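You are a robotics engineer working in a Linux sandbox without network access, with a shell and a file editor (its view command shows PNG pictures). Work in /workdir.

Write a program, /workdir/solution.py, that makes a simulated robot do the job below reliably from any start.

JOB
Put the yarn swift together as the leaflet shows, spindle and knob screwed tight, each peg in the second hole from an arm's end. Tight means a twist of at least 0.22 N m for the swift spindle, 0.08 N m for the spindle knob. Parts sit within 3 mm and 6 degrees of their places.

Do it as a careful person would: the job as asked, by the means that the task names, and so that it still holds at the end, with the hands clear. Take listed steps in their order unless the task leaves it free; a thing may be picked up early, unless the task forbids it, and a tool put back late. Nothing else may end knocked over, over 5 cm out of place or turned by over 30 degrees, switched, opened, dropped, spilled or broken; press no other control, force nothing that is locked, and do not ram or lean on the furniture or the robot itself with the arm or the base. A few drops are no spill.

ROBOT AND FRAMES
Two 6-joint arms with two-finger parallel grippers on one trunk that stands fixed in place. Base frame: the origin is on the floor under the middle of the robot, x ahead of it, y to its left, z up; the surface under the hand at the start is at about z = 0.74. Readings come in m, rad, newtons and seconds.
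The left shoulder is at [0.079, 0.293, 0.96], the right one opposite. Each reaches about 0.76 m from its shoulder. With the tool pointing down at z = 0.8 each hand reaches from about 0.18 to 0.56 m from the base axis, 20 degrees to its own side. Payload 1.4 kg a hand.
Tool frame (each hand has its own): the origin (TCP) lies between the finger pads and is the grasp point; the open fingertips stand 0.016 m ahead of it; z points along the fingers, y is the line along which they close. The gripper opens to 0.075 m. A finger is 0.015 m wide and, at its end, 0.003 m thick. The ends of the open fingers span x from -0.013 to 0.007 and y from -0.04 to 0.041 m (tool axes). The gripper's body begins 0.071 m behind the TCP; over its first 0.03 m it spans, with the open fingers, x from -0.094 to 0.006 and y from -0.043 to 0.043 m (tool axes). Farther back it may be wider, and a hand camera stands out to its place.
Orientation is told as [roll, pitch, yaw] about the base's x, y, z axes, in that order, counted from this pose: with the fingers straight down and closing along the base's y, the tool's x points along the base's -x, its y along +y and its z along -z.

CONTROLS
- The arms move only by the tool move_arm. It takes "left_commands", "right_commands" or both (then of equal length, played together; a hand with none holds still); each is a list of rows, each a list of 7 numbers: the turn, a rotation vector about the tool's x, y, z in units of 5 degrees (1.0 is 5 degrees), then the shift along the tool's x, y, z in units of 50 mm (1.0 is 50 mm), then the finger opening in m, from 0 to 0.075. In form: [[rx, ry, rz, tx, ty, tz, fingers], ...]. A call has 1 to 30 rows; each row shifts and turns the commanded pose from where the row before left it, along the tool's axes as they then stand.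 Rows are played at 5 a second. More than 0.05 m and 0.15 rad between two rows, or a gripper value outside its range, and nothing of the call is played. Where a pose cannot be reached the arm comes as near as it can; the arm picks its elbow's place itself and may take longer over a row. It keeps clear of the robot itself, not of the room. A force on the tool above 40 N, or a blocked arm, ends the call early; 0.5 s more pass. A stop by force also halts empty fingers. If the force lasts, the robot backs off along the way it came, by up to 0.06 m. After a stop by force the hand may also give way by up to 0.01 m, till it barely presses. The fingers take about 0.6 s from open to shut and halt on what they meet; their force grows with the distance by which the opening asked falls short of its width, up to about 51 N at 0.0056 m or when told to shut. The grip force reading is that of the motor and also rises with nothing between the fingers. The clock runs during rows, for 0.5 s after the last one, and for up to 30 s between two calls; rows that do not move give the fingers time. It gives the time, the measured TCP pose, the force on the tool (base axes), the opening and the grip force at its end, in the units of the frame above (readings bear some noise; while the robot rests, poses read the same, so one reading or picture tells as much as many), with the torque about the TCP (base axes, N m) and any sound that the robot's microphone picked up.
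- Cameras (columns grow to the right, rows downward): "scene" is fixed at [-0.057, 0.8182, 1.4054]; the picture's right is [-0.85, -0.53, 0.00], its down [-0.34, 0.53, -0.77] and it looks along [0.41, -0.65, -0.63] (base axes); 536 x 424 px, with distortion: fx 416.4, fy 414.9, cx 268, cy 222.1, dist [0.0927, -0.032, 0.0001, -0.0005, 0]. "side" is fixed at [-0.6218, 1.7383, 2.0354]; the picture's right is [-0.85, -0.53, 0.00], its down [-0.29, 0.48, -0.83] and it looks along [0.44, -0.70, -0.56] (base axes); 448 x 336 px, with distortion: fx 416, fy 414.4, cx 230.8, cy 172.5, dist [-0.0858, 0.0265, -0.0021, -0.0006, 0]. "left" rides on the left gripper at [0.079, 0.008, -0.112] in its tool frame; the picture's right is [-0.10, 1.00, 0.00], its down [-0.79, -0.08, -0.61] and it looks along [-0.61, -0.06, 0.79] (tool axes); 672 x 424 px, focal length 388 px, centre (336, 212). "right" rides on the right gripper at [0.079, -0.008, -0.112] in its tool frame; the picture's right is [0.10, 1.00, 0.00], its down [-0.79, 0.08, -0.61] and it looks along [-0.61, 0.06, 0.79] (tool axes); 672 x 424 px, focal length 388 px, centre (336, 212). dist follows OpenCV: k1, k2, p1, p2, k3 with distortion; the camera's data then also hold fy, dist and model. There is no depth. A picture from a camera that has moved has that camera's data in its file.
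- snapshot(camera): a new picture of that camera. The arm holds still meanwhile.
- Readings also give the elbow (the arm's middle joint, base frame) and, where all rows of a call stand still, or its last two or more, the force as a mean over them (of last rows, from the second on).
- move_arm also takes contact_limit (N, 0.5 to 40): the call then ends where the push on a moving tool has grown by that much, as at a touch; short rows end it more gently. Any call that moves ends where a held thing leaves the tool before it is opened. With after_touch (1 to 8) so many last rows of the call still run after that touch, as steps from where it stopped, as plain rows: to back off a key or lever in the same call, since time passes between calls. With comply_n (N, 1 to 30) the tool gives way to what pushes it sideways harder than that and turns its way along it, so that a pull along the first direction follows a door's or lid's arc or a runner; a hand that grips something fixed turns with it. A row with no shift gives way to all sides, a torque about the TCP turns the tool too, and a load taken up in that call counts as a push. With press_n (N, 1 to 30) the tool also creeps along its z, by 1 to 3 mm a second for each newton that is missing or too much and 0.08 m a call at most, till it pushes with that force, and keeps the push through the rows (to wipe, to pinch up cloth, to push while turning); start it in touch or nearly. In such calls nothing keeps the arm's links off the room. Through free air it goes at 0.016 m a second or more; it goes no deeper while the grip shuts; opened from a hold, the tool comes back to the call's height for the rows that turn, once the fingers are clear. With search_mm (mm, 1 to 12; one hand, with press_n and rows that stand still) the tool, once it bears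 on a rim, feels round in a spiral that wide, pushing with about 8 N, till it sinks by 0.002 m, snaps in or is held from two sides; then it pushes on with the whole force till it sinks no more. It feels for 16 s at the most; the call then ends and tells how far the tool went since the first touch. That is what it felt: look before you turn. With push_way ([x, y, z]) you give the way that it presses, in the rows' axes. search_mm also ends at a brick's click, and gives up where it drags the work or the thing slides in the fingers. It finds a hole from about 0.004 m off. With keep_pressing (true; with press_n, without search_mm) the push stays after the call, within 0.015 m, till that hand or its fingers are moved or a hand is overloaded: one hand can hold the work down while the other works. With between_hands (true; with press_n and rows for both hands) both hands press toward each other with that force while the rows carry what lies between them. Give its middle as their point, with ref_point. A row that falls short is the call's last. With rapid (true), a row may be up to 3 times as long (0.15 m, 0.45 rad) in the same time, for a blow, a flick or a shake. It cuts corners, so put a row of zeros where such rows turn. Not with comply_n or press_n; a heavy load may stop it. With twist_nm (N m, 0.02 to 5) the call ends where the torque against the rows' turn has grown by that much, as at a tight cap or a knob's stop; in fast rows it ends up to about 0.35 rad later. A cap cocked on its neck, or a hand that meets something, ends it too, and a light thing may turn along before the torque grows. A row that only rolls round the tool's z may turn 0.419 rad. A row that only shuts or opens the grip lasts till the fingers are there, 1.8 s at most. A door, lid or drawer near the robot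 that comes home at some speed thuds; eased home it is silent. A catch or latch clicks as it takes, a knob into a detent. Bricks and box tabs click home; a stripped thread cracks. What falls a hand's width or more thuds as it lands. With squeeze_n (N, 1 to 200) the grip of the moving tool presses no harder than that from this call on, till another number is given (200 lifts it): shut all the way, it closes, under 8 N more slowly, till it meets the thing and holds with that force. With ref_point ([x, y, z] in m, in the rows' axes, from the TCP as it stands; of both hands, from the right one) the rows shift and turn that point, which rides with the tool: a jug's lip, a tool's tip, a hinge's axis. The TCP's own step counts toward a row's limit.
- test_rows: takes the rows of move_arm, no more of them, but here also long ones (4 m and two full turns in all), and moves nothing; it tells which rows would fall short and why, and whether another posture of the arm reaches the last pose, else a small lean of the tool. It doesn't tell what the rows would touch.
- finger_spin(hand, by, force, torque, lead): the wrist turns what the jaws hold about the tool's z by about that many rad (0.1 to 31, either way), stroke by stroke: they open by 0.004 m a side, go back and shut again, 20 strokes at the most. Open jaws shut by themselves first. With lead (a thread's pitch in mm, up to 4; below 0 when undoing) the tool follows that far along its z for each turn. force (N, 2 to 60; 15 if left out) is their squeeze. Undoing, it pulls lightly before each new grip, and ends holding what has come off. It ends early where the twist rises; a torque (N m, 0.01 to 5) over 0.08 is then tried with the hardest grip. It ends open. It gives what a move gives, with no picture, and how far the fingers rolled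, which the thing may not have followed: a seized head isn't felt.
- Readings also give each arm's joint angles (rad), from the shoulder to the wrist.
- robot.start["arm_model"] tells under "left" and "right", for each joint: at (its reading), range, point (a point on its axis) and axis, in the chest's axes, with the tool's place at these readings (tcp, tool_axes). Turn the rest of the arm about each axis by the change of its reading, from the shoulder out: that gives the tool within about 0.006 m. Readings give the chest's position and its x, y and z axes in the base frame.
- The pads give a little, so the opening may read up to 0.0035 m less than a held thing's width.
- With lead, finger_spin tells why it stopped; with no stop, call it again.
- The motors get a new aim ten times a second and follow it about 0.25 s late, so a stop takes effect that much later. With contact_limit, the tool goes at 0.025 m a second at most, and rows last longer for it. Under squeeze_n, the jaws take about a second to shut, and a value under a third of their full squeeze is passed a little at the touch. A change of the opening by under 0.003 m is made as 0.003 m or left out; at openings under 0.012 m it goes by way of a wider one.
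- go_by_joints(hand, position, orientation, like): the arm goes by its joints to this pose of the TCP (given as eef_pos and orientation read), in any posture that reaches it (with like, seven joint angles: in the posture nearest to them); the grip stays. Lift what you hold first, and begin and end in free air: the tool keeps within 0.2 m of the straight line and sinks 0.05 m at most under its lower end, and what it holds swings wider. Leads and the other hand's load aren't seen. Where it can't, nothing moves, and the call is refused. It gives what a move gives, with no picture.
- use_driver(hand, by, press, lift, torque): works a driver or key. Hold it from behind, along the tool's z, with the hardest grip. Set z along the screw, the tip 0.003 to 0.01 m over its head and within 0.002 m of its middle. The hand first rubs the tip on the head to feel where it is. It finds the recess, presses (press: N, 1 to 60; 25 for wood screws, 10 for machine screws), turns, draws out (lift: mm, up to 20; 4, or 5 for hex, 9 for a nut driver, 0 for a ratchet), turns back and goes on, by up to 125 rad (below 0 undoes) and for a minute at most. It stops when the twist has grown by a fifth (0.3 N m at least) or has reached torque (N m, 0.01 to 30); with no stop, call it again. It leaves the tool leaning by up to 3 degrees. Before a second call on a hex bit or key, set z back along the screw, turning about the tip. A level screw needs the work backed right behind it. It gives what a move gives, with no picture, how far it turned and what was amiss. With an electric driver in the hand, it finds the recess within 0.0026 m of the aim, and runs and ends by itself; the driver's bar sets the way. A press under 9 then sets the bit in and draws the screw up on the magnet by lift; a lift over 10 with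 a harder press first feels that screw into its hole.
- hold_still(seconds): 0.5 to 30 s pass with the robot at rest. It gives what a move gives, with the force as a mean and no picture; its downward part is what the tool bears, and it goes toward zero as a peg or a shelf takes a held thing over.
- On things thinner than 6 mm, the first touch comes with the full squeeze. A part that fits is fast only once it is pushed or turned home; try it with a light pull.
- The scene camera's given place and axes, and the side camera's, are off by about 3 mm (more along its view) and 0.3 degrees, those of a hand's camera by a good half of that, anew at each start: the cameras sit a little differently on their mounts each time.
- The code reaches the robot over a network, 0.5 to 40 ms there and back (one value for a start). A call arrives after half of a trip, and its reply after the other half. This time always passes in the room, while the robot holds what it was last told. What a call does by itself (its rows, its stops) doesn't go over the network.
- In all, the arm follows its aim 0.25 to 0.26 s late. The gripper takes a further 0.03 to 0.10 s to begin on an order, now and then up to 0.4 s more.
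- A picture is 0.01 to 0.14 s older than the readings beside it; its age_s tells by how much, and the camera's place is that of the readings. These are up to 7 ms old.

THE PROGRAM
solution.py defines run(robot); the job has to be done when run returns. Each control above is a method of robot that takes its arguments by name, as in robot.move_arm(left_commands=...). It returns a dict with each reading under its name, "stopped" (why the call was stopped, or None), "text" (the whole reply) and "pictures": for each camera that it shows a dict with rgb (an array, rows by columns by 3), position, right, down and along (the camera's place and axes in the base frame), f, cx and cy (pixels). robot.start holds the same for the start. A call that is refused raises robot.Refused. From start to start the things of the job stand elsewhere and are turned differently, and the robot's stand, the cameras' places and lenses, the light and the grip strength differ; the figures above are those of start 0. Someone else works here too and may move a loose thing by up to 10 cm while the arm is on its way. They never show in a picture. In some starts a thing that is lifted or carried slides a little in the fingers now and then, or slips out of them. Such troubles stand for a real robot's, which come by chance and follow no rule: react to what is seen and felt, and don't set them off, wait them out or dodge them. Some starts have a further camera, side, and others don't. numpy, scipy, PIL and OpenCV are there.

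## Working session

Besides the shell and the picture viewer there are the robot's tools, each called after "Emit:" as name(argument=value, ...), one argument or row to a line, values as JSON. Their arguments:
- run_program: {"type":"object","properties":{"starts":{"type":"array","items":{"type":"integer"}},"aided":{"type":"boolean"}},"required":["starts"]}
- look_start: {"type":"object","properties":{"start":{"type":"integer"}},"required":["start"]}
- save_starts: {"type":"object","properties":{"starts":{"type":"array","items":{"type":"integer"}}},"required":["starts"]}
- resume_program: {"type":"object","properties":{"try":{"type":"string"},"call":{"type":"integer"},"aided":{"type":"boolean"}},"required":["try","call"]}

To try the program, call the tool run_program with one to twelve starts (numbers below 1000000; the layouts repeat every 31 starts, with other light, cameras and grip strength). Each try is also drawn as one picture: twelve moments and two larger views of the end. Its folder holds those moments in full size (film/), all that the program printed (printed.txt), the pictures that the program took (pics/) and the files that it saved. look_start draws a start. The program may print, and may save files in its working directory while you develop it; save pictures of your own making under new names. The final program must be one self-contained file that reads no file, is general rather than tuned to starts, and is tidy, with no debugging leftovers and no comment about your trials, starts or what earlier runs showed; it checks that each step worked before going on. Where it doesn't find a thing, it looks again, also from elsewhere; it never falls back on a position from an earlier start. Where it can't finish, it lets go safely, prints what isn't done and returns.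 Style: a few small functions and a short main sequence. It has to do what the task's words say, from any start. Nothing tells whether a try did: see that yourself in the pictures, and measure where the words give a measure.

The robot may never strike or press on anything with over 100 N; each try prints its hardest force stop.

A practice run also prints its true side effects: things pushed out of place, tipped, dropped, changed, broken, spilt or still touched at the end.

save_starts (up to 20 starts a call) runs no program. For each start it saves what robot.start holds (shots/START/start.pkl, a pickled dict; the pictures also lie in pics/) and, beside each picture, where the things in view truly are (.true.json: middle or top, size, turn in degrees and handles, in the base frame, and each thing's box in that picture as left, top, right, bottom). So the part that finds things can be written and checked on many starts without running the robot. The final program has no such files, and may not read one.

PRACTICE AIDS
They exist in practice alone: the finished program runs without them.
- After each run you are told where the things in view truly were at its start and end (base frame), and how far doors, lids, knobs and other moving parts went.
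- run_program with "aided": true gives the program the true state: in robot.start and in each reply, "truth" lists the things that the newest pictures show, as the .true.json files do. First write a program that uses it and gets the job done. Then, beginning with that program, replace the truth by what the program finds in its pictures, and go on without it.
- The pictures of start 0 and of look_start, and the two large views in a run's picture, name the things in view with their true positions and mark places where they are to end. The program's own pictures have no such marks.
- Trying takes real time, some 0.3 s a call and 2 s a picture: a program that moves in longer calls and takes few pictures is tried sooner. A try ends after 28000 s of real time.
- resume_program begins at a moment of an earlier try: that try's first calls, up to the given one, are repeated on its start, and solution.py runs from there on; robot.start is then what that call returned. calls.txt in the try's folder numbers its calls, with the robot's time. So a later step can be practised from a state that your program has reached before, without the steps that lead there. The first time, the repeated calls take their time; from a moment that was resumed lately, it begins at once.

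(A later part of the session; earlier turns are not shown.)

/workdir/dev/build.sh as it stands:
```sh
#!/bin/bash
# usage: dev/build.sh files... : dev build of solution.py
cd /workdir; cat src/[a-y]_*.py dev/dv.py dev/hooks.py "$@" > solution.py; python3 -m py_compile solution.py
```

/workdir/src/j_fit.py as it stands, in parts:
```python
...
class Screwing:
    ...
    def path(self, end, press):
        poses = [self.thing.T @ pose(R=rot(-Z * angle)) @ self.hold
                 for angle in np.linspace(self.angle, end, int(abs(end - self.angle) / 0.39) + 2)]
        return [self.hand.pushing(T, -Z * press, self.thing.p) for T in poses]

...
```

```bash
cd /workdir; cat src/g_bench.py src/e_vision.py
```

```text
# ---------------------------------------------------------------- the bench: what is on it, and keeping track of that

class Kind(NamedTuple):
    """A kind of thing, and the patch of colour by which it is found."""
    shape: Shape
    colour: int
    patch: tuple  # its length and width
    rests: tuple  # the poses in which the thing may be, with the patch's middle over the origin


def flat(height):
    return pose(Z * (TABLE + height))


def on_side(height, shift=0.0):
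    return pose((shift, 0, TABLE + height), rot(Y * np.pi / 2))


KINDS = {"leaflet": Kind(LEAFLET, WHITE, (0.02, 0.42), [pose((-0.01, 0, TABLE))]),
         "block": Kind(BLOCK, WOOD, (0.19, 0.11), [flat(0.015)]),
         "lower arm": Kind(ANY_ARM, WOOD, (0.4, 0.032), [flat(0.008)]),
         "upper arm": Kind(ANY_ARM, WOOD, (0.4, 0.032), [flat(0.008)]),
         "lower foot": Kind(ANY_FOOT, WOOD, (0.28, 0.044), [flat(0.012)]),
         "upper foot": Kind(ANY_FOOT, WOOD, (0.28, 0.044), [flat(0.012)]),
         "knob": Kind(KNOB, RED, (0.028, 0.028), [flat(0.0115)]),
         "ring": Kind(RING, WHITE, (0.024, 0.024), [flat(0.005)]),
         "spindle": Kind(SPINDLE, BROWN, (0.03, 0.03), [flat(0.055), on_side(0.017, 0.009)]),
         "peg": Kind(PEG, BROWN, (0.09, 0.012), [on_side(0.0078)])}
TURNS_TO_TRY = {"peg": (0, np.pi), "block": (0, np.pi), "lower foot": (0, np.pi / 2)}
PEG_HOLES = [pose((x, y, 0.05)) for x in (0.015, 0.07) for y in (-0.028, 0.028)]

# How things tend to move on their carriers: on the table, in the fingers, on their seats, and the arms on the ring.
SLIDE = np.array([0.001, 0.001, 0.0001, 0.001, 0.001, 0.01])
SLIP = np.array([0.001, 0.0001, 0.001, 0.004, 0.02, 0.002])
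RATTLE = np.array([0.0002, 0.0002, 0.0005, 0.004, 0.004, 0.002])
SPIN = np.array([0.0001, 0.0001, 0.0002, 0.006, 0.006, 0.02])
ROCK = np.array([0, 0, 0, 0.02, 0.02, 0])


def play(thing):
    if thing.carrier is None:
        return SLIDE * [1, 1, 1, 1, 1, 4 if lies(thing) else 1]
    return SLIP if isinstance(thing.carrier, Hand) else SPIN if thing.name == "lower arm" else RATTLE


def is_bar(thing):
    return thing.shape.radius > 0.12


def lies(thing):
    return abs(thing.T[2, 2]) < 0.6


def on_edge(thing):
    return is_bar(thing) and lies(thing)


def patches(plan, size):
    """The likeliest few places and yaws of a patch of that size, in a plan that is 1 on its colour and -1 on the table."""
    yaws = np.arange(-18, 18) * np.pi / 36 if size[0] != size[1] else [0]
    span = np.arange(-(n := int(max(size) / 2 / STEP) + 9), n + 1) * STEP
    x, y = np.meshgrid(span, span, indexing="ij")
    scores = []
    for c, s in zip(np.cos(yaws), np.sin(yaws)):
        beyond = np.maximum(np.abs(c * x + s * y) - size[0] / 2, np.abs(c * y - s * x) - size[1] / 2)
        inside, around = (cv2.filter2D(plan, -1, part / part.sum(), borderType=cv2.BORDER_CONSTANT)
                          for part in (beyond < 0, np.abs(beyond - 0.018) < 0.007))
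        scores.append((inside > 0.35) * (inside - around))
    best, which = np.max(scores, 0), np.argmax(scores, 0)
    for _ in range(3):
        cell = np.unravel_index(best.argmax(), best.shape)
        if best[cell] > 0.6:
            yield pose((*PLAN[cell], 0), rot(Z * yaws[which[cell]]))
        best[np.linalg.norm(PLAN - PLAN[cell], axis=2) < 0.02 + max(size) / 4] = 0


def levelled(T, rest):
    """The pose nearest to T in which a thing rests like that."""
    axis = 2 if abs(rest[2, 2]) < 0.6 else 0
    return pose((*T[:2, 3], rest[2, 3]), rot(Z * heading(T[:3, axis])) @ rest[:3, :3])


def propped(T, shape, eye):
    """Poses in which a bar that looks as if it lay flat at T may lie partly on something else."""
    ends = apply(T, np.outer((-1, 1), X) * shape.radius)
    for rises, roll in (((5, 5), 0.2), ((5, 5), -0.2), ((0, 28), 0), ((28, 0), 0), ((0, 55), 0), ((55, 0), 0), ((20, 20), 0)):
        a, b = ends + (eye - ends) * np.array(rises)[:, None] / 1000 / (eye - ends)[:, 2:]
        along, across = unit(b - a), unit(np.cross(Z, b - a))
        yield pose((a + b) / 2, rot(along * roll) @ np.column_stack([along, across, np.cross(along, across)]))


def one_hole_on(view, arm, others, found):
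    """An arm's holes repeat, so it may be believed to lie one hole off. Move it by that if it then fits far better."""
    for slide in (pose(-0.04 * X), pose(0.04 * X)):
        better = view.fit(Thing(arm.name, arm.shape, found.T @ slide), others, 4 * LEEWAY)
        if better and better.quality > found.quality + 0.3:
            P('>> one hole on', arm.name, round(found.quality, 2), round(better.quality, 2))  #D
            arm.local = arm.local @ slide
            return better
    return found


class Bench:
    """The hands, the things on the table, and what the cameras have told about them."""

    def __init__(self, robot):
        self.robot, self.belief, self.view = robot, Belief(), None
        self.hands = [Hand(robot, side, self.belief) for side in ("left", "right")]
        self.parts = {name: self.belief.enter(Thing(name, kind.shape), SLIDE) for name, kind in KINDS.items() if name != "peg"}
        self.pegs = [self.belief.enter(Thing("peg", PEG, hole, self.parts["block"]), 3 * RATTLE) for hole in PEG_HOLES]
        self.stand, self.lost = Thing("stand", STAND), list(self.parts.values())
        self.table, self.site, self.missed = np.zeros(PLAN.shape[:2], np.uint8), None, None
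        self.scene = Thing("camera", local=stated_pose(robot.start["pictures"]["scene"]))
        self.belief.enter(self.scene, [0.004] * 3 + [0.005] * 3)
        for hand in self.hands:
            view = View(robot.start["pictures"][hand.name], hand.camera)
            self.sight(view, Thing("fingers", finger_outline(hand.sign), carrier=hand), [])

    @property
    def things(self):
        """All things whose place is known."""
        return [thing for thing in [*self.parts.values(), *self.pegs] if thing.chain[-1] not in self.lost]

    def around(self, thing):
        return [other for other in self.things + self.hands + [self.stand] if other is not thing]

    def forget(self, thing):
        self.belief.hand_over(thing, None)
        self.lost += [thing] * (thing not in self.lost)

    def shake(self, thing, size):
        """The thing, or whatever it stands on, may have moved."""
        for link in thing.chain:
            if link.name in KINDS:
                self.belief.loosen(link, play(link) * size)

    def sight(self, view, thing, others):
        """Fit the thing to the picture. True if it is seen, False if it is not where it should be, None if hidden."""
        found = view.fit(thing, others, 2 * self.belief.doubt(thing, view.camera) + LEEWAY)
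        if found is None:
            return None
        if found.quality < 0.8:
            known = self.belief.P.copy()
            self.shake(thing, 3)
            again = view.fit(thing, others, 2 * self.belief.doubt(thing, view.camera) + LEEWAY)
            found, self.belief.P = again if again and again.quality > found.quality + 0.1 else found, known
        if found.quality < 0.7 and thing.name.endswith("arm") and thing.carrier is None:
            found = one_hole_on(view, thing, others, found)
        for size in (0.5, 1, 2, 4, 0) if found.quality > 0.55 + min(12 * norm(found.T[:3, 3] - thing.p), 0.25) else ():
            if self.belief.surprise(thing, view.camera, found.T, found.information) < 12:
                self.belief.observe(thing, view.camera, found.T, found.information)
                return True
            self.belief.loosen(view.camera.carrier, WOBBLE * min(size, 1))
            self.shake(thing, size)
        return False

    def align(self, view):
        """While an arm's error is still large, lay the edges of all things together on its picture."""
        middle = Thing("middle", local=pose(apply(view.camera.T, 0.35 * Z)))
        for _ in range(2):
            doubt, edges = self.belief.doubt(middle, view.camera), []
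            for thing in self.things:
                edges.append(view.edges(thing, self.around(thing)))
                edges[-1][0][:, :3] = apply(thing.T, edges[-1][0][:, :3]) - middle.p
            if np.trace(doubt[:3, :3]) > 0.012 ** 2 and sum(len(rows) for rows, _, _ in edges) > 80:
                step = view.search(middle, [np.concatenate(part) for part in zip(*edges)], doubt)
                self.belief.observe(middle, view.camera, moved(middle.T, step[:3], step[3:]), 4 * np.linalg.inv(doubt))

    def follow(self, view, arm):
        """The mounted arms spin freely: try this one at every turn."""
        lower = self.parts["lower arm"]
        start, best = lower.local, (0.75, None)
        for turn in np.arange(-7, 8) * (0.11 if self.parts["upper arm"].carrier is lower else 0.21):
            lower.local = moved(start, turn=Z * turn)
            doubt = 2 * self.belief.doubt(arm, view.camera) + LEEWAY + np.diag([0] * 5 + [0.003])
            found = view.fit(arm, self.around(arm), doubt)
            if found and found.count > 60 and found.quality > best[0]:
                best = (found.quality, moved(lower.local, turn=Z * gap(arm.T, found.T)[5]))
        lower.local = start if best[1] is None else best[1]
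        self.belief.loosen(lower, SPIN)

    def regain(self, hand, trials, edges):
        """The held thing may have moved between the pads: try it at these poses there, and keep one that fits far better."""
        thing, start, fits = hand.held, hand.held.local, []
        doubt = LEEWAY + both(hand.T) @ np.diag((2 * SLIP) ** 2) @ both(hand.T).T
        for thing.local in [*trials, start]:
            fits.append(self.view.fit(thing, self.around(thing), doubt))
        best = max([found for found in fits if found and found.count > edges], key=lambda found: found.quality, default=None)
        P('>> regain', thing.name, fits[-1] and round(fits[-1].quality, 2), best and (round(best.quality, 2), best.count, gap(thing.T, best.T).round(3).tolist()))  #D
        if best and best.quality > max(fits[-1].quality + 0.35 if fits[-1] else 0, 0.65):
            self.belief.put(thing, inv(hand.T) @ best.T, SLIP, hand)

    def look(self, hand):
        """Take a picture with this hand, and fit all known things to it."""
        self.view = view = hand.picture()
        lower, seen = self.parts["lower arm"], {}
        if hand.held:
            self.belief.loosen(hand.held, SLIP * 0.3)
        if lower.carrier is self.parts["spindle"]:
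            self.belief.loosen(lower, SPIN * 0.5)
        if not hand.aligned:
            self.align(view)
        shown = {thing: len(view.edges(thing, [hand])[0]) for thing in self.things if thing.name != "leaflet"}
        for again in (False, True):
            for thing in sorted(shown, key=shown.get, reverse=True):
                if shown[thing] and seen.get(thing, False) is False:
                    if again and shown[thing] > 100 and is_bar(thing) and self.parts["spindle"] in thing.chain:
                        self.follow(view, thing)
                    seen[thing] = self.sight(view, thing, self.around(thing))
        hand.aligned |= sum(map(bool, seen.values())) > 1
        return seen

    def candidates(self, view, colours, thing):
        """Poses at which the picture has the thing's colour and no known thing accounts for it; each with its rest, if any."""
        kind, fallen = KINDS[thing.name], is_bar(thing) and thing.p[2] and view.camera is not self.scene
        image = colours[..., kind.colour] - colours[..., BLUE]
        for other in self.things:
            for _, corners in other.shape.hulls if KINDS[other.name].colour == kind.colour else ():
                pixels = view.project(apply(other.T, corners)).clip(-999, 1999).astype(np.int32)
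                cv2.fillConvexPoly(image, cv2.convexHull(pixels), 0)
        if thing.name in ("peg", "spindle") and thing.p[2] and not lies(thing):
            yield thing.T, pose(Z * thing.p[2])
        for rest in kind.rests:
            turns = TURNS_TO_TRY.get(thing.name, [0] if rest[2, 2] > 0.6 else np.arange(12) * np.pi / 6)
            for place, turn in itertools.product(patches(view.from_above(image, rest[2, 3]), kind.patch), turns):
                yield place @ pose(R=rot(Z * turn)) @ rest, rest
                if fallen and not turn:
                    yield from ((T, None) for T in propped(place @ rest, thing.shape, view.camera.p))
        if fallen:
            rest = on_side(kind.patch[1] / 2) @ pose(R=rot(Z * np.pi / 2))
            places = patches(view.from_above(image, rest[2, 3]), (0.02, kind.patch[0]))
            for place, slide, turn in itertools.product(places, (0, -0.028, 0.028), (0, np.pi)):
                yield place @ pose(Y * slide, rot(Z * turn)) @ rest, rest

    def find(self, view, thing):
        """Search the whole picture for a lost thing. The pegs tell which way round their block is."""
        colours, last, best = view.colours(), thing.local, (0.7, None)
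        self.table |= view.from_above(colours[..., BLUE], TABLE) > 0.9
        riders = [other for other in [*self.parts.values(), *self.pegs] if thing in other.chain[1:]]
        for thing.local, rest in self.candidates(view, colours, thing):
            spread = np.diag([0.007, 0.007, 0.001] + ([0.15] * 3 if lies(thing) and not is_bar(thing) else [0.005, 0.005, 0.04]))
            if rest is None:
                spread = np.diag([0.01, 0.007, 0.005, 0.1, 0.04, 0.04]) @ both(thing.T).T
            level = np.diag([0, 0, 1, 1, 1, 0])
            doubt = level @ self.belief.doubt(Thing("place", local=thing.T), view.camera) @ level + spread.T @ spread
            found = view.fit(thing, self.around(thing) + riders, doubt)
            if found and found.count > 20 and found.quality > 0.7 and eigh(found.information[:2, :2])[0][0] > 0.005 ** -2:
                score, lowest = found.quality - 0.08 * on_edge(thing), apply(found.T, thing.shape.skin)[:, 2].min()
                if rest is None:
                    score -= 0.08 + 15 * min(abs(lowest - TABLE), 0.006)
                if riders and thing.name == "block":
                    pegs = [apply(found.T @ peg.local, Z * z) for peg in riders for z in (-0.02, 0, 0.02)]
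                    score += sample(colours[..., BROWN], view.project(np.array(pegs))).mean()
                elif riders:
                    score += abs(found.T[:3, 0] @ last[:3, 0]) / 2
                P('      cand', thing.name, rest is None, round(found.quality, 2), found.count, found.T[:3, 3].round(3).tolist(), np.degrees(found.T[2, :2]).round(1))  #D
                best = max(best, (score, found, rest, spread), key=lambda entry: entry[0])
        thing.local = last
        if best[1]:
            _, found, rest, spread = best
            self.belief.put(thing, found.T if rest is None else levelled(found.T, rest), spread * [10, 10, 0.3, 1, 1, 5])
            self.belief.observe(thing, view.camera, found.T, found.information)
            self.lost.remove(thing)

    def search(self):
        """Search the last picture for whatever is lost."""
        for thing in list(self.lost):
            self.find(self.view, thing)

    def on_table(self, poses, points):
        """For each pose, whether all these points are over what was seen of the table's top."""
        top = cv2.morphologyEx(np.pad(self.table, 30), cv2.MORPH_CLOSE, np.ones((45, 45), np.uint8))[30:-30, 30:-30]
        cells = np.round((spread_out(poses, points)[..., :2] - PLAN[0, 0]) / STEP).astype(int).clip(0, np.array(top.shape) - 1)
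        return top[cells[..., 0], cells[..., 1]].all(1)

# ---------------------------------------------------------------- pictures

BLUE, WOOD, BROWN, RED, WHITE = range(5)
STEP = 0.004
PLAN = np.dstack(np.meshgrid(np.arange(0.1, 0.86, STEP), np.arange(-0.5, 0.86, STEP), indexing="ij"))


def sample(image, pixels):
    pixels = np.asarray(pixels, np.float32)
    flat = pixels.reshape(-1, 2)
    flat = np.resize(flat, (len(flat) // 1000 + 1, 1000, 2))
    values = cv2.remap(image, flat, None, cv2.INTER_LINEAR, borderMode=cv2.BORDER_REPLICATE)
    return values.reshape((-1,) + image.shape[2:])[:pixels[..., 0].size].reshape(pixels.shape[:-1] + image.shape[2:])


def warmth(rgb):
    """Above zero for wood, below it for the blue table."""
    return (rgb[..., 0] - rgb[..., 2]) / (rgb[..., 0] + rgb[..., 2] + 12)


def ramp(values, low, high):
    return np.clip((values - low) / (high - low), 0, 1).astype(np.float32)


def stated_pose(picture):
    axes = np.column_stack([picture[k] for k in ("right", "down", "along")])
    return pose(picture["position"], Rotation.from_matrix(axes).as_matrix())


class View:
    """A picture, freed of distortion, with its camera (x right, y down, z along)."""

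    def __init__(self, picture, camera):
        self.camera = camera
        self.f = np.array([picture["f"], picture.get("fy", picture["f"])])
        self.centre = np.array([picture["cx"], picture["cy"]]) - 0.5
        rgb = np.asarray(picture["rgb"], np.float32)
        if "dist" in picture:
            K = np.array([[self.f[0], 0, self.centre[0]], [0, self.f[1], self.centre[1]], [0, 0, 1]])
            rgb = cv2.undistort(rgb, K, np.asarray(picture["dist"], float))
        self.rgb = cv2.GaussianBlur(rgb, (0, 0), 0.7)
        self.soft = cv2.GaussianBlur(rgb, (0, 0), 1.6)
        self.size = np.array(rgb.shape[1::-1])

    def project(self, points):
        local = apply(inv(self.camera.T), points)
        return local[..., :2] / np.maximum(local[..., 2:], 1e-3) * self.f + self.centre

    def shows(self, pixels, rim=4):
        return ((pixels > rim) & (pixels < self.size - 1 - rim)).all(-1)

    def colours(self):
        """How much each pixel looks like table, light wood, dark wood, red and white, judged against the table's blue."""
        logs, blue = np.log(self.rgb + 4), warmth(self.rgb) < -0.08
        r, g, b = np.moveaxis(logs - (np.median(logs[blue], 0) if blue.any() else 5), 2, 0)
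        warm, red = ramp(r - b, 0.4, 0.6), ramp(r - g, 0.7, 0.95)
        table = ramp(r - b, 0.18, 0.08) * ramp(g, -0.9, -0.6)
        light, dark = warm * (1 - red) * ramp(g, -0.6, -0.3), warm * (1 - red) * ramp(g, -0.15, -0.4)
        white = ramp(r - b, 0.08, 0.16) * (1 - warm) * ramp(r, 0.1, 0.25)
        return np.dstack([table, light, dark, red, white])

    def from_above(self, image, z):
        """The image laid on the level plane at that height, cell by cell."""
        pixels = self.project(np.dstack([PLAN, np.full(PLAN.shape[:2], z)]))
        return sample(image, pixels) * self.shows(pixels)

    def hidden(self, points, thing, margin):
        """Which of the points lie behind the thing, grown by a margin."""
        back = inv(thing.T)
        eye = apply(back, self.camera.p)
        rays = apply(back, points) - eye
        behind = np.zeros(len(points), bool)
        near = np.flatnonzero(np.linalg.norm(np.cross(unit(rays), eye), axis=1) < thing.shape.radius + 0.003)
        for planes, _ in thing.shape.hulls if len(near) else []:
            rate = rays[near] @ planes[:, :3].T
            cut = (margin - planes[:, :3] @ eye - planes[:, 3]) / np.where(np.abs(rate) < 1e-12, 1e-12, rate)
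            enter, leave = np.where(rate < 0, cut, 0).max(1), np.where(rate >= 0, cut, 1).min(1)
            behind[near] |= (enter > 0) & (enter < np.minimum(leave, 1 - (8 * margin + 0.001 if margin > 0 else 0)))
        return behind

    def edges(self, thing, others, spacing=4.0):
        """The edges of the thing that this picture should show: their rows, outward normals, and which are outline."""
        rows, T = thing.shape.edges, thing.T
        sight = unit(apply(inv(T), self.camera.p) - rows[:, :3])
        facing = np.c_[(sight * rows[:, 6:9]).sum(1), (sight * rows[:, 9:12]).sum(1)]
        hole = rows[:, 12] == HOLE
        outline = ((facing[:, 0] > 0) != (facing[:, 1] > 0)) & ~hole
        keep = outline | ((rows[:, 12] == SHARP) & (facing.min(1) > 0.1)) | (hole & (facing[:, 0] > 0.3))
        rows, outline, hole, sight = rows[keep], outline[keep], hole[keep], sight[keep]
        corner = rows[:, 6:9] + rows[:, 9:12]
        rim = unit(np.cross(sight, rows[:, 3:6]))
        rim = np.where(outline[:, None], rim * np.sign((rim * corner).sum(1, keepdims=True)), unit(corner))
        corners = apply(T, rows[:, :3])
        rows[:, :3] += rows[:, 14:15] * (rim - corner)
        points = apply(T, rows[:, :3])
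        pixels = self.project(points)
        along = self.project(points + rows[:, 3:6] @ T[:3, :3].T * rows[:, 13:14]) - pixels
        normals = unit(along) @ [[0, 1], [-1, 0]]
        outward = np.where(hole[:, None], rows[:, 9:12], corner) @ T[:3, :3].T
        normals *= np.where(((self.project(points + outward * 1e-3) - pixels) * normals).sum(1) < 0, -1, 1)[:, None]
        shown = self.shows(pixels)
        run = np.cumsum(np.linalg.norm(along, axis=1) * shown * np.where(hole, 2, 1)) // spacing
        keep = np.flatnonzero(shown & (np.diff(run, prepend=-1) > 0))
        for other in [thing] + others:
            if len(keep):
                keep = keep[~self.hidden(corners[keep], other, -0.0003 if other is thing else other.shape.margin)]
        return rows[keep], normals[keep], outline[keep]

    def probe(self, pixels, normals, outline, holes, reach):
        """How far along its normal each model edge is from the likeliest edge in the picture, and how strong that is."""
        steps = np.arange(-reach - 3, reach + 4)
        line = pixels[:, None] + normals[:, None] * steps[:, None]
        side = (normals @ [[0, 1], [-1, 0]])[:, None] * np.where(holes, 0.5, 1.3)[:, None, None]
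        rgb = sum(sample(self.rgb, line + side * k) for k in (-1, 0, 1)) / 3
        slope = (rgb[:, 4:-2] - rgb[:, 2:-4]) / 2
        to_table = np.clip((warmth(rgb[:, :-6]) - warmth(rgb[:, 6:])) / 0.2, 0, 1)
        strength = np.sqrt((slope ** 2).mean(2))
        bluer = np.maximum(slope[..., 2] - slope[..., 0], 0)
        strength = np.where(outline[:, None], 0.5 * strength + to_table * bluer, strength)
        strength = np.where(holes[:, None], np.maximum(slope[..., :2].mean(2), 0), strength)
        middle = strength[:, 1:-1]
        peaks = np.where((middle >= strength[:, :-2]) & (middle > strength[:, 2:]), middle, 0)
        best = (np.minimum(peaks, 40) * np.exp(-1.2 * (steps[4:-4] / reach) ** 2)).argmax(1)
        i = np.arange(len(best))
        low, top, high = strength[i, best], strength[i, best + 1], strength[i, best + 2]
        offset = steps[4:-4][best] + np.clip(0.5 * (high - low) / np.maximum(2 * top - low - high, 1e-6), -0.5, 0.5)
        return offset, np.clip((peaks[i, best] * np.sqrt(100 / np.clip(rgb.mean((1, 2)), 30, 100)) - 2) / 8, 0, 1)

    def flow(self, thing, rows):
        """The pixels of these edge points, and how they move as the thing shifts and turns."""
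        points = apply(thing.T, rows[:, :3])
        pixels = self.project(points)
        shift = np.stack([(self.project(points + axis * 1e-5) - pixels) / 1e-5 for axis in np.eye(3)], 2)
        return pixels, np.concatenate([shift, np.cross((points - thing.p)[:, None], shift)], 2)

    def search(self, thing, edges, doubt):
        """The step, within the doubt, that lays the thing's edges best on those of the picture."""
        rows, normals, outline = edges
        pixels, flow = self.flow(thing, rows)
        root = np.linalg.cholesky(doubt + 1e-12 * np.eye(6))
        J = np.einsum("pi,pik->pk", normals, flow) @ root
        worth = np.sqrt(np.einsum("pi,ij,pj->p", J, np.linalg.inv(J.T @ J + 50 * np.eye(6)), J))
        picked = np.searchsorted(np.cumsum(worth) / worth.sum(), (np.arange(120) + 0.5) / 120)
        pixels, flow, normals, outline, holes = (part[picked] for part in (pixels, flow, normals, outline, rows[:, 12] == HOLE))
        _, sizes, ways = np.linalg.svd((flow @ root).reshape(-1, 6) / np.sqrt(len(picked)), full_matrices=False)
        counts = np.round(np.minimum(3 * sizes[:4] / 2.5, [14, 12, 5, 2])).astype(int)
        if counts[0] < 2:
            return np.zeros(6)
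        grid = np.array(list(itertools.product(*[np.linspace(-3, 3, 2 * n + 1) if n > 1 else [0] for n in counts])))
        grid = grid[np.linalg.norm(grid, axis=1) < 3.3]
        steps = grid @ ways[:4] @ root.T
        places = pixels + np.einsum("pik,sk->spi", flow, steps)
        inside, outside = sample(self.soft, places - 2.5 * normals), sample(self.soft, places + 2.5 * normals)
        contrast = np.where(holes, (outside - inside).mean(2), np.abs(inside - outside).mean(2))
        score = 0.6 * np.clip(contrast / 40, 0, 1) + outline * np.clip((warmth(inside) - warmth(outside)) / 0.25, 0, 1)
        return steps[(score.mean(1) - 0.01 * (grid ** 2).sum(1)).argmax()]

    def fit(self, thing, others, doubt):
        """Where this picture shows the thing, starting from where it is believed to be."""
        trial = Thing(thing.name, thing.shape, thing.T)
        edges = self.edges(trial, others)
        if len(edges[0]) < 12:
            return None
        total = self.search(trial, edges, doubt)
        range_error = np.r_[thing.p - self.camera.p, 0, 0, 0] * 0.0007 / thing.shape.radius
        model_error = MODEL_ERROR + np.outer(range_error, range_error)
        for reach in (8, 6, 4, 3, 3):
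            trial.local = moved(thing.T, total[:3], total[3:])
            rows, normals, outline = self.edges(trial, others)
            if len(rows) < 12:
                return None
            pixels, flow = self.flow(trial, rows)
            coarse = np.hypot(1, rows[:, 15:] * self.f[0] / norm(trial.p - self.camera.p) / 1.2)
            J = np.einsum("pi,pik->pk", normals / coarse, flow)
            offset, weight = self.probe(pixels, normals * coarse, outline, rows[:, 12] == HOLE, reach)
            step = np.zeros(6)
            for scale in np.array([0.6, 0.4, 0.25, 0.2]) * reach:
                w = weight / (1 + ((offset - J @ step) / scale) ** 2) ** 2 / 1.5 ** 2
                information = J.T @ (J * w[:, None])
                cap = np.linalg.inv(np.eye(6) + information @ model_error)
                pull = cap @ (J.T @ (w * offset) + information @ total)
                information = cap @ information
                step = doubt @ np.linalg.solve(np.eye(6) + information @ doubt, pull) - total
            total = total + step
        met = (np.abs(offset - J @ step) < 1.5) & (weight > 0.25)
        known = 4 * np.linalg.inv(doubt + LEEWAY)
        weakest = eigh(J[met].T @ J[met] + known, J.T @ J + known, eigvals_only=True)[0]
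        share = np.average(met, weights=1 + 2 * (outline | (rows[:, 12] == HOLE)))
        return Sighting(moved(thing.T, total[:3], total[3:]), information, share, weakest, len(met))


class Sighting(NamedTuple):
    """A fitted pose, with the share of the edges that were met: in all, and in the least supported direction."""
    T: np.ndarray
    information: np.ndarray
    met: float
    weakest: float
    count: int

    @property
    def quality(self):
        return self.met + 0.5 * min(self.weakest, 0.6) - 0.3


MODEL_ERROR = np.diag(np.square([0.00015] * 3 + [0.001] * 3))
LEEWAY = np.diag(np.square([0.0015] * 3 + [0.008] * 3))
```

```bash
cd /workdir; dev/build.sh; head -c 600 solution.py; cat dev/res.sh; cat dev/multi.sh; cat dev/x.sh
```

```text
"""Assembles the yarn swift: feet, spindle, ring, arms, knob and pegs, in the leaflet's order.

The joints read some degrees off, so every grasp and every fit is aimed by the hand's own camera:
models of the parts are fitted to the edges in its picture, and the hand moves by what they show.
"""
import contextlib
import copy
import functools
import itertools
from typing import NamedTuple

import cv2
import numpy as np
from scipy.linalg import block_diag, eigh
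from scipy.spatial import ConvexHull
from scipy.spatial.transform import Rotation

# ----------------------------------------------------#!/bin/bash
# usage: dev/res.sh "RUN_startS:cp:first:last ..." [extra.py]: dev build that goes on from that checkpoint with steps first..last-1; prints the call numbers
cd /workdir; cat > /tmp/res_extra.py <<X
def run(robot):
    r,cp,a,b=[r.split(':') for r in "$1".split() if 'start%d:'%START in r][0]
    B=restore(robot,'/workdir/runs/%s/cp_%s.pkl'%(r,cp))
    for h in B.hands:
        if not hasattr(h,'width'): h.width=GRIPS[h.held.name].width if h.held else 0
    if 'trouble' in cp: recover(B)
    for k,step in list(enumerate(steps(B)))[int(a):int(b)]:
        try: persist(B,*step[1:])
        except Trouble: print('FAILED',step[0]); return
        checkpoint(B,'step%d'%(k+1))
X
dev/build.sh /tmp/res_extra.py $2; for r in $1; do IFS=: read a b c <<< "$r"; echo $a $(grep "checkpoint $b " runs/$a/log.txt); done
#!/bin/bash
# usage: dev/multi.sh RUN "start:look start:look ..." scale cols [crop l t r b] : overlays -> m.png ; RAW=1
cd /workdir; dev/x.sh "$@" <<'F'
ims=[]
for k in sys.argv[2].split():
    s,ii=k.split(':'); ii=[int(i) for i in ii.split(',')]
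    for i,l in zip(ii,get_looks('%s_start%s'%(sys.argv[1],s),ii)): ims.append(overlay(l,float(sys.argv[3]),'%s:%d'%(s,i),sys.argv[5:9],os.environ.get('RAW')))
mont(ims,'m.png',int(sys.argv[4]))
F
#!/bin/bash
# usage: dev/x.sh <<'E' ... E : runs a snippet after all sources + helpers
cd /workdir; f=$(mktemp /tmp/xXXXX.py); cat src/[a-y]_*.py dev/dv.py - > $f; OMP_NUM_THREADS=1 OPENBLAS_NUM_THREADS=1 python3 $f "$@"
```

```bash
cd /workdir; tail -60 runs/046_start1018/calls.txt | cut -c1-140; ls runs/046_start1018/pics | tail -60 | tr '\n' ' '
```

```text
476 656.5 s snapshot
477 659.9 s move_arm
478 659.9 s snapshot
479 667.5 s move_arm
480 671.1 s move_arm
481 671.1 s snapshot
482 672.3 s move_arm
483 673.2 s move_arm
484 673.3 s snapshot
485 674.5 s move_arm
486 675.2 s move_arm
487 677.3 s move_arm
488 678.0 s move_arm
489 678.8 s move_arm
490 680.1 s move_arm
491 680.1 s snapshot
492 681.7 s move_arm
493 683.0 s move_arm
494 685.8 s move_arm
495 685.9 s snapshot
496 687.0 s move_arm
497 687.8 s move_arm
498 688.9 s move_arm
499 688.9 s snapshot
500 690.2 s move_arm
501 691.5 s move_arm
502 693.6 s move_arm
503 694.8 s move_arm
504 696.2 s move_arm
505 696.2 s snapshot
506 697.3 s move_arm
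507 698.6 s move_arm
508 703.6 s move_arm
509 703.6 s snapshot
510 704.8 s move_arm
511 705.9 s move_arm
512 706.0 s snapshot
513 707.0 s move_arm
514 708.2 s move_arm
515 710.5 s move_arm
516 711.3 s move_arm
517 712.0 s move_arm
518 713.3 s move_arm
519 714.6 s move_arm
520 714.6 s snapshot
521 716.1 s move_arm
522 717.5 s move_arm
523 720.1 s move_arm
524 720.1 s snapshot
525 721.2 s move_arm
526 722.3 s move_arm
527 722.4 s snapshot
528 723.5 s move_arm
529 724.3 s move_arm
530 726.5 s move_arm
531 727.2 s move_arm
532 728.5 s move_arm
533 729.8 s move_arm
534 729.8 s snapshot
535 733.9 s move_arm
478_left.json 478_left.png 480_left.json 480_left.png 483_left.json 483_left.png 485_left.json 485_left.png 487_left.json 487_left.png 489_left.json 489_left.png 493_left.json 493_left.png 495_left.json 495_left.png 497_left.json 497_left.png 499_left.json 499_left.png 502_left.json 502_left.png 506_left.json 506_left.png 509_right.json 509_right.png 513_right.json 513_right.png 515_right.json 515_right.png 518_right.json 518_right.png 520_right.json 520_right.png 522_right.json 522_right.png 525_left.json 525_left.png 528_left.json 528_left.png 535_left.json 535_left.png 539_left.json 539_left.png 544_left.json 544_left.png 550_left.json 550_left.png 554_left.json 554_left.png 557_left.json 557_left.png 565_left.json 565_left.png 569_left.json 569_left.png 572_left.json 572_left.png 580_left.json 580_left.png 
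```

View /workdir/runs/046_start1018/film.png

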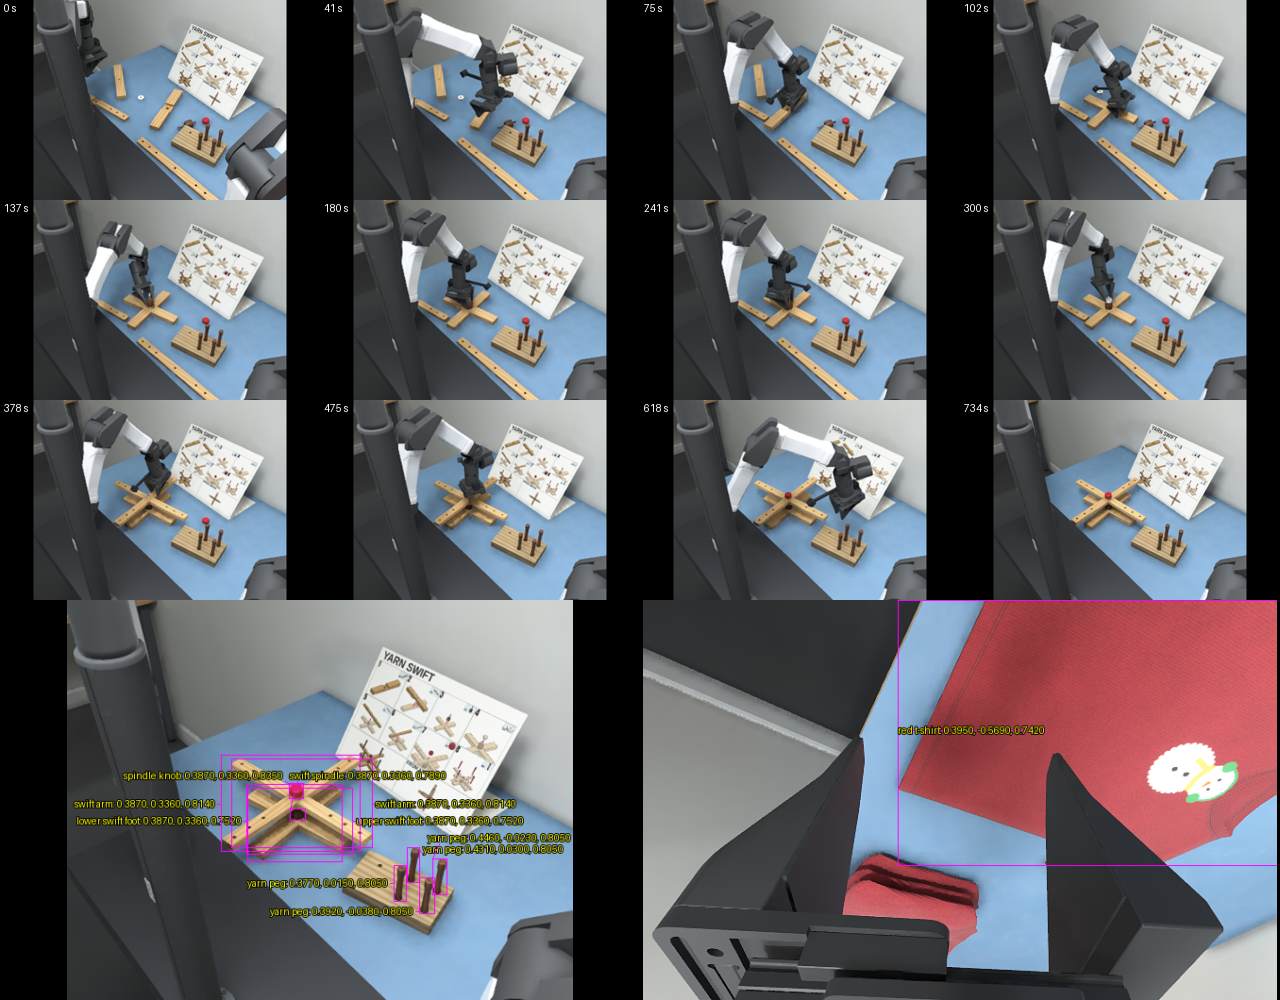

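```bash
cd /workdir; cat > dev/pm.py <<'E'
import sys,glob,os
from PIL import Image, ImageDraw
# usage: pm.py RUN_startS first last [step] [scale] [cols]
run,a,b=sys.argv[1],int(sys.argv[2]),int(sys.argv[3])
step=int(sys.argv[4]) if len(sys.argv)>4 else 1
sc=float(sys.argv[5]) if len(sys.argv)>5 else .45
cols=int(sys.argv[6]) if len(sys.argv)>6 else 5
fs=sorted(glob.glob('/workdir/runs/%s/pics/*.png'%run),key=lambda f:int(os.path.basename(f).split('_')[0]))
fs=[f for f in fs if a<=int(os.path.basename(f).split('_')[0])<=b][::step]
w,h=int(672*sc),int(424*sc)
M=Image.new('RGB',(w*cols,h*((len(fs)+cols-1)//cols)))
for i,f in enumerate(fs):
    im=Image.open(f).convert('RGB').resize((w,h),Image.LANCZOS)
    ImageDraw.Draw(im).text((3,3),os.path.basename(f)[:-4],fill=(255,255,0))
    M.paste(im,(w*(i%cols),h*(i//cols)))
M.save('/workdir/m.png'); print(len(fs))
E
ls runs/046_start1018/pics | grep png | sort -n | tail -62 | tr '\n' ' '; python3 dev/pm.py 046_start1018 425 528 1 0.4 6
```

```text
322_left.png 324_left.png 327_left.png 331_left.png 334_left.png 336_left.png 338_left.png 340_left.png 342_left.png 344_left.png 346_left.png 351_left.png 355_left.png 358_left.png 363_left.png 367_left.png 372_left.png 376_left.png 380_left.png 385_left.png 390_left.png 422_left.png 450_left.png 455_left.png 457_left.png 461_left.png 463_left.png 466_left.png 468_left.png 470_left.png 472_left.png 476_left.png 478_left.png 480_left.png 483_left.png 485_left.png 487_left.png 489_left.png 493_left.png 495_left.png 497_left.png 499_left.png 502_left.png 506_left.png 509_right.png 513_right.png 515_right.png 518_right.png 520_right.png 522_right.png 525_left.png 528_left.png 535_left.png 539_left.png 544_left.png 550_left.png 554_left.png 557_left.png 565_left.png 569_left.png 572_left.png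 580_left.png 30
```

View /workdir/m.png

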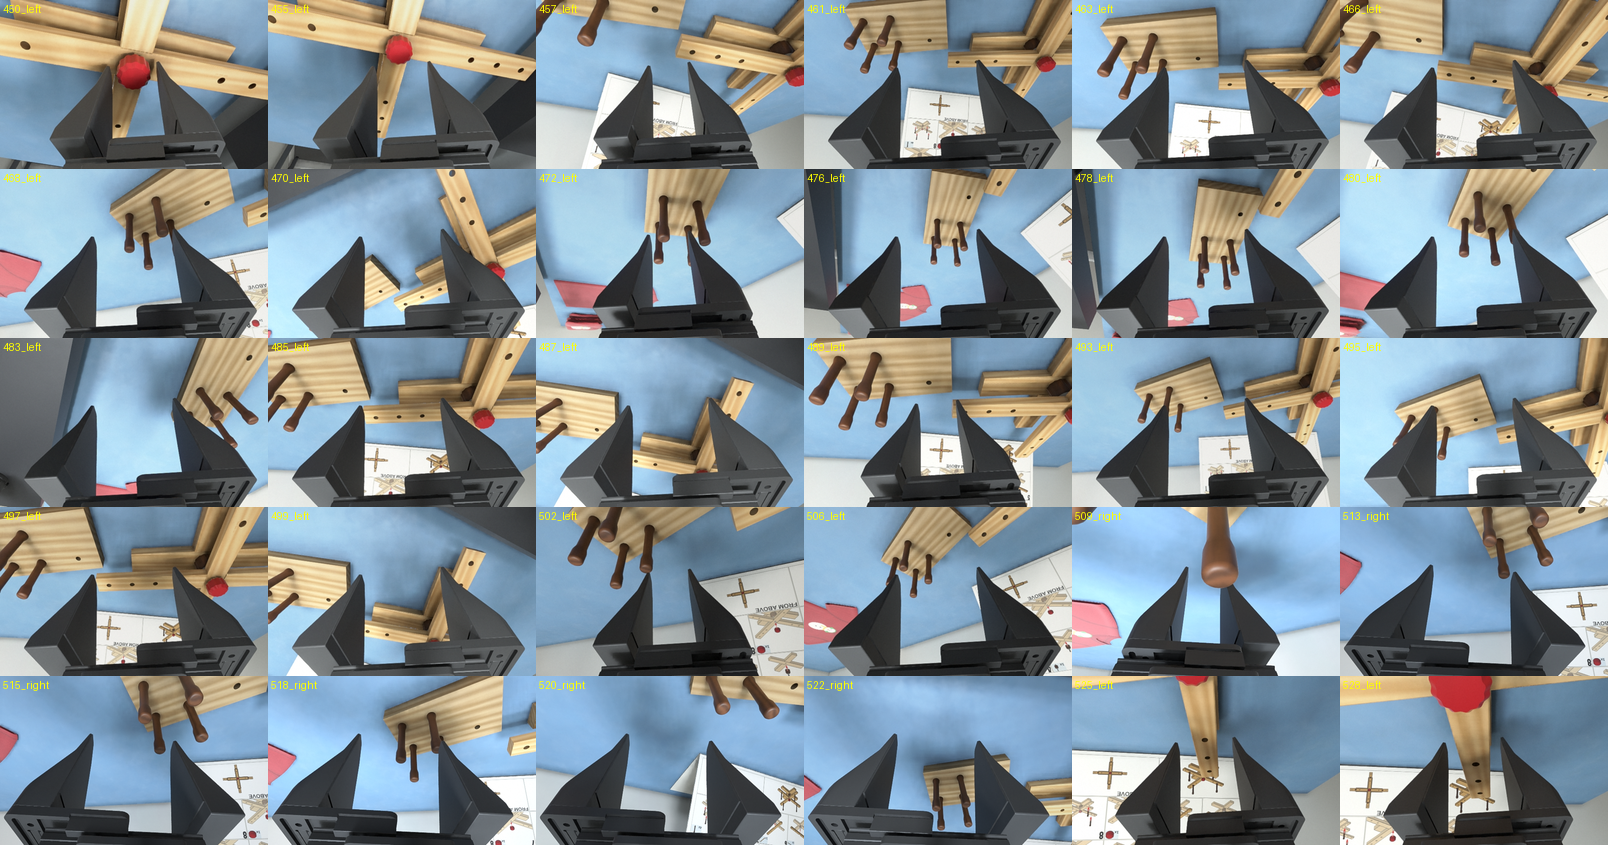

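Emit:
run_program(
  starts=[1018,1011],
  aided=true,
)

```text
start 1018: the program ran to its end; ended at 715 s after 562 calls; force stops 0; side effects: none; picture: runs/047_start1018/film.png
truly, at the start (base frame, m): lower swift foot middle [0.456, 0.285, 0.752], turned 24.0 degrees; upper swift foot middle [0.413, 0.61, 0.752], turned -120.0 degrees; bearing ring middle [0.416, 0.433, 0.745], turned 80.0 degrees; swift arm middle [0.237, 0.549, 0.748], turned -79.0 degrees; swift arm middle [0.253, 0.017, 0.748], turned -87.0 degrees; yarn peg middle [0.378, 0.016, 0.805], turned -75.0 degrees; yarn peg middle [0.432, 0.03, 0.805], turned -75.0 degrees; yarn peg middle [0.392, -0.037, 0.805], turned -75.0 degrees; yarn peg middle [0.446, -0.023, 0.805], turned -75.0 degrees; swift spindle middle [0.443, 0.148, 0.757], turned 164.0 degrees; spindle knob middle [0.528, 0.114, 0.751], turned 81.0 degrees; red t-shirt middle [0.395, -0.569, 0.742], its own corners (two of the hem, then the upper outer ends) [[0.178, -0.437, 0.742], [0.204, -0.737, 0.743], [0.516, -0.79, 0.743], [0.476, -0.331, 0.743]], the middle of its top edge [0.574, -0.554, 0.742], 100% lying open
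truly, at the end (base frame, m): lower swift foot middle [0.398, 0.331, 0.752], turned 13.0 degrees; upper swift foot middle [0.398, 0.331, 0.752], turned 103.0 degrees; bearing ring middle [0.398, 0.33, 0.801], turned -24.0 degrees; swift arm middle [0.398, 0.331, 0.814], turned 100.0 degrees; swift arm middle [0.398, 0.331, 0.814], turned 10.0 degrees; yarn peg middle [0.374, 0.469, 0.857], turned -111.0 degrees; yarn peg middle [0.421, 0.193, 0.857], turned -21.0 degrees; yarn peg middle [0.26, 0.306, 0.857], turned 12.0 degrees; yarn peg middle [0.535, 0.356, 0.857], turned 8.0 degrees; swift spindle middle [0.398, 0.331, 0.789], turned 51.0 degrees; spindle knob middle [0.398, 0.331, 0.835], turned 93.0 degrees; red t-shirt middle [0.395, -0.569, 0.742], its own corners (two of the hem, then the upper outer ends) [[0.178, -0.437, 0.742], [0.204, -0.737, 0.743], [0.516, -0.79, 0.743], [0.476, -0.331, 0.743]], the middle of its top edge [0.574, -0.554, 0.742], 100% lying open
The yarn swift is together.

start 1011: the program ran to its end; ended at 808 s after 545 calls; force stops 0; side effects: none; picture: runs/047_start1011/film.png
truly, at the start (base frame, m): lower swift foot middle [0.498, 0.132, 0.752], turned -4.0 degrees; upper swift foot middle [0.504, 0.338, 0.752], turned -102.0 degrees; bearing ring middle [0.294, 0.139, 0.745], turned -146.0 degrees; swift arm middle [0.292, 0.376, 0.748], turned -82.0 degrees; swift arm middle [0.289, -0.118, 0.748], turned -78.0 degrees; yarn peg middle [0.558, -0.139, 0.805], turned -79.0 degrees; yarn peg middle [0.612, -0.128, 0.805], turned -79.0 degrees; yarn peg middle [0.568, -0.193, 0.805], turned -79.0 degrees; yarn peg middle [0.623, -0.182, 0.805], turned -79.0 degrees; swift spindle middle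 [0.612, 0.019, 0.757], turned 34.0 degrees; spindle knob middle [0.507, 0.041, 0.751], turned -15.0 degrees; peg block middle [0.582, -0.118, 0.755], turned -79.0 degrees
truly, at the end (base frame, m): lower swift foot middle [0.386, 0.197, 0.752], turned 75.0 degrees; upper swift foot middle [0.386, 0.197, 0.752], turned 165.0 degrees; bearing ring middle [0.386, 0.196, 0.801], turned -162.0 degrees; swift arm middle [0.386, 0.197, 0.814], turned -18.0 degrees; swift arm middle [0.386, 0.197, 0.814], turned 72.0 degrees; yarn peg middle [0.519, 0.153, 0.857], turned 177.0 degrees; yarn peg middle [0.253, 0.241, 0.857], turned 142.0 degrees; yarn peg middle [0.43, 0.33, 0.857], turned 24.0 degrees; yarn peg middle [0.342, 0.064, 0.857], turned -96.0 degrees; swift spindle middle [0.386, 0.197, 0.789], turned -97.0 degrees; spindle knob middle [0.386, 0.197, 0.835], turned 136.0 degrees; red t-shirt middle [0.445, -0.72, 0.742], its own corners (two of the hem, then the upper outer ends) [[0.227, -0.587, 0.742], [0.254, -0.887, 0.743], [0.566, -0.94, 0.743], [0.525, -0.481, 0.743]], the middle of its top edge [0.624, -0.704, 0.742], 100% lying open
the knob is not where it was; trying again
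The yarn swift is together.
```

```bash
cd /workdir; head -30 runs/046_start1018/calls.txt | tr '\n' ';'; python3 dev/pm.py 046_start1018 0 22 1 0.55 4
```

```text
1 4.2 s snapshot;2 7.9 s snapshot;3 12.2 s move_arm;4 12.2 s snapshot;5 18.9 s move_arm;6 22.5 s move_arm;7 22.5 s snapshot;8 34.1 s move_arm;9 34.2 s snapshot;10 41.3 s move_arm;11 43.0 s move_arm;12 43.1 s snapshot;13 51.9 s move_arm;14 51.9 s snapshot;15 53.0 s move_arm;16 54.0 s move_arm;17 54.0 s snapshot;18 55.0 s move_arm;19 55.8 s move_arm;20 56.5 s move_arm;21 57.8 s move_arm;22 57.8 s snapshot;23 59.5 s move_arm;24 59.5 s snapshot;25 61.0 s move_arm;26 62.2 s move_arm;27 63.6 s move_arm;28 63.6 s snapshot;29 66.0 s move_arm;30 66.0 s snapshot;12
```

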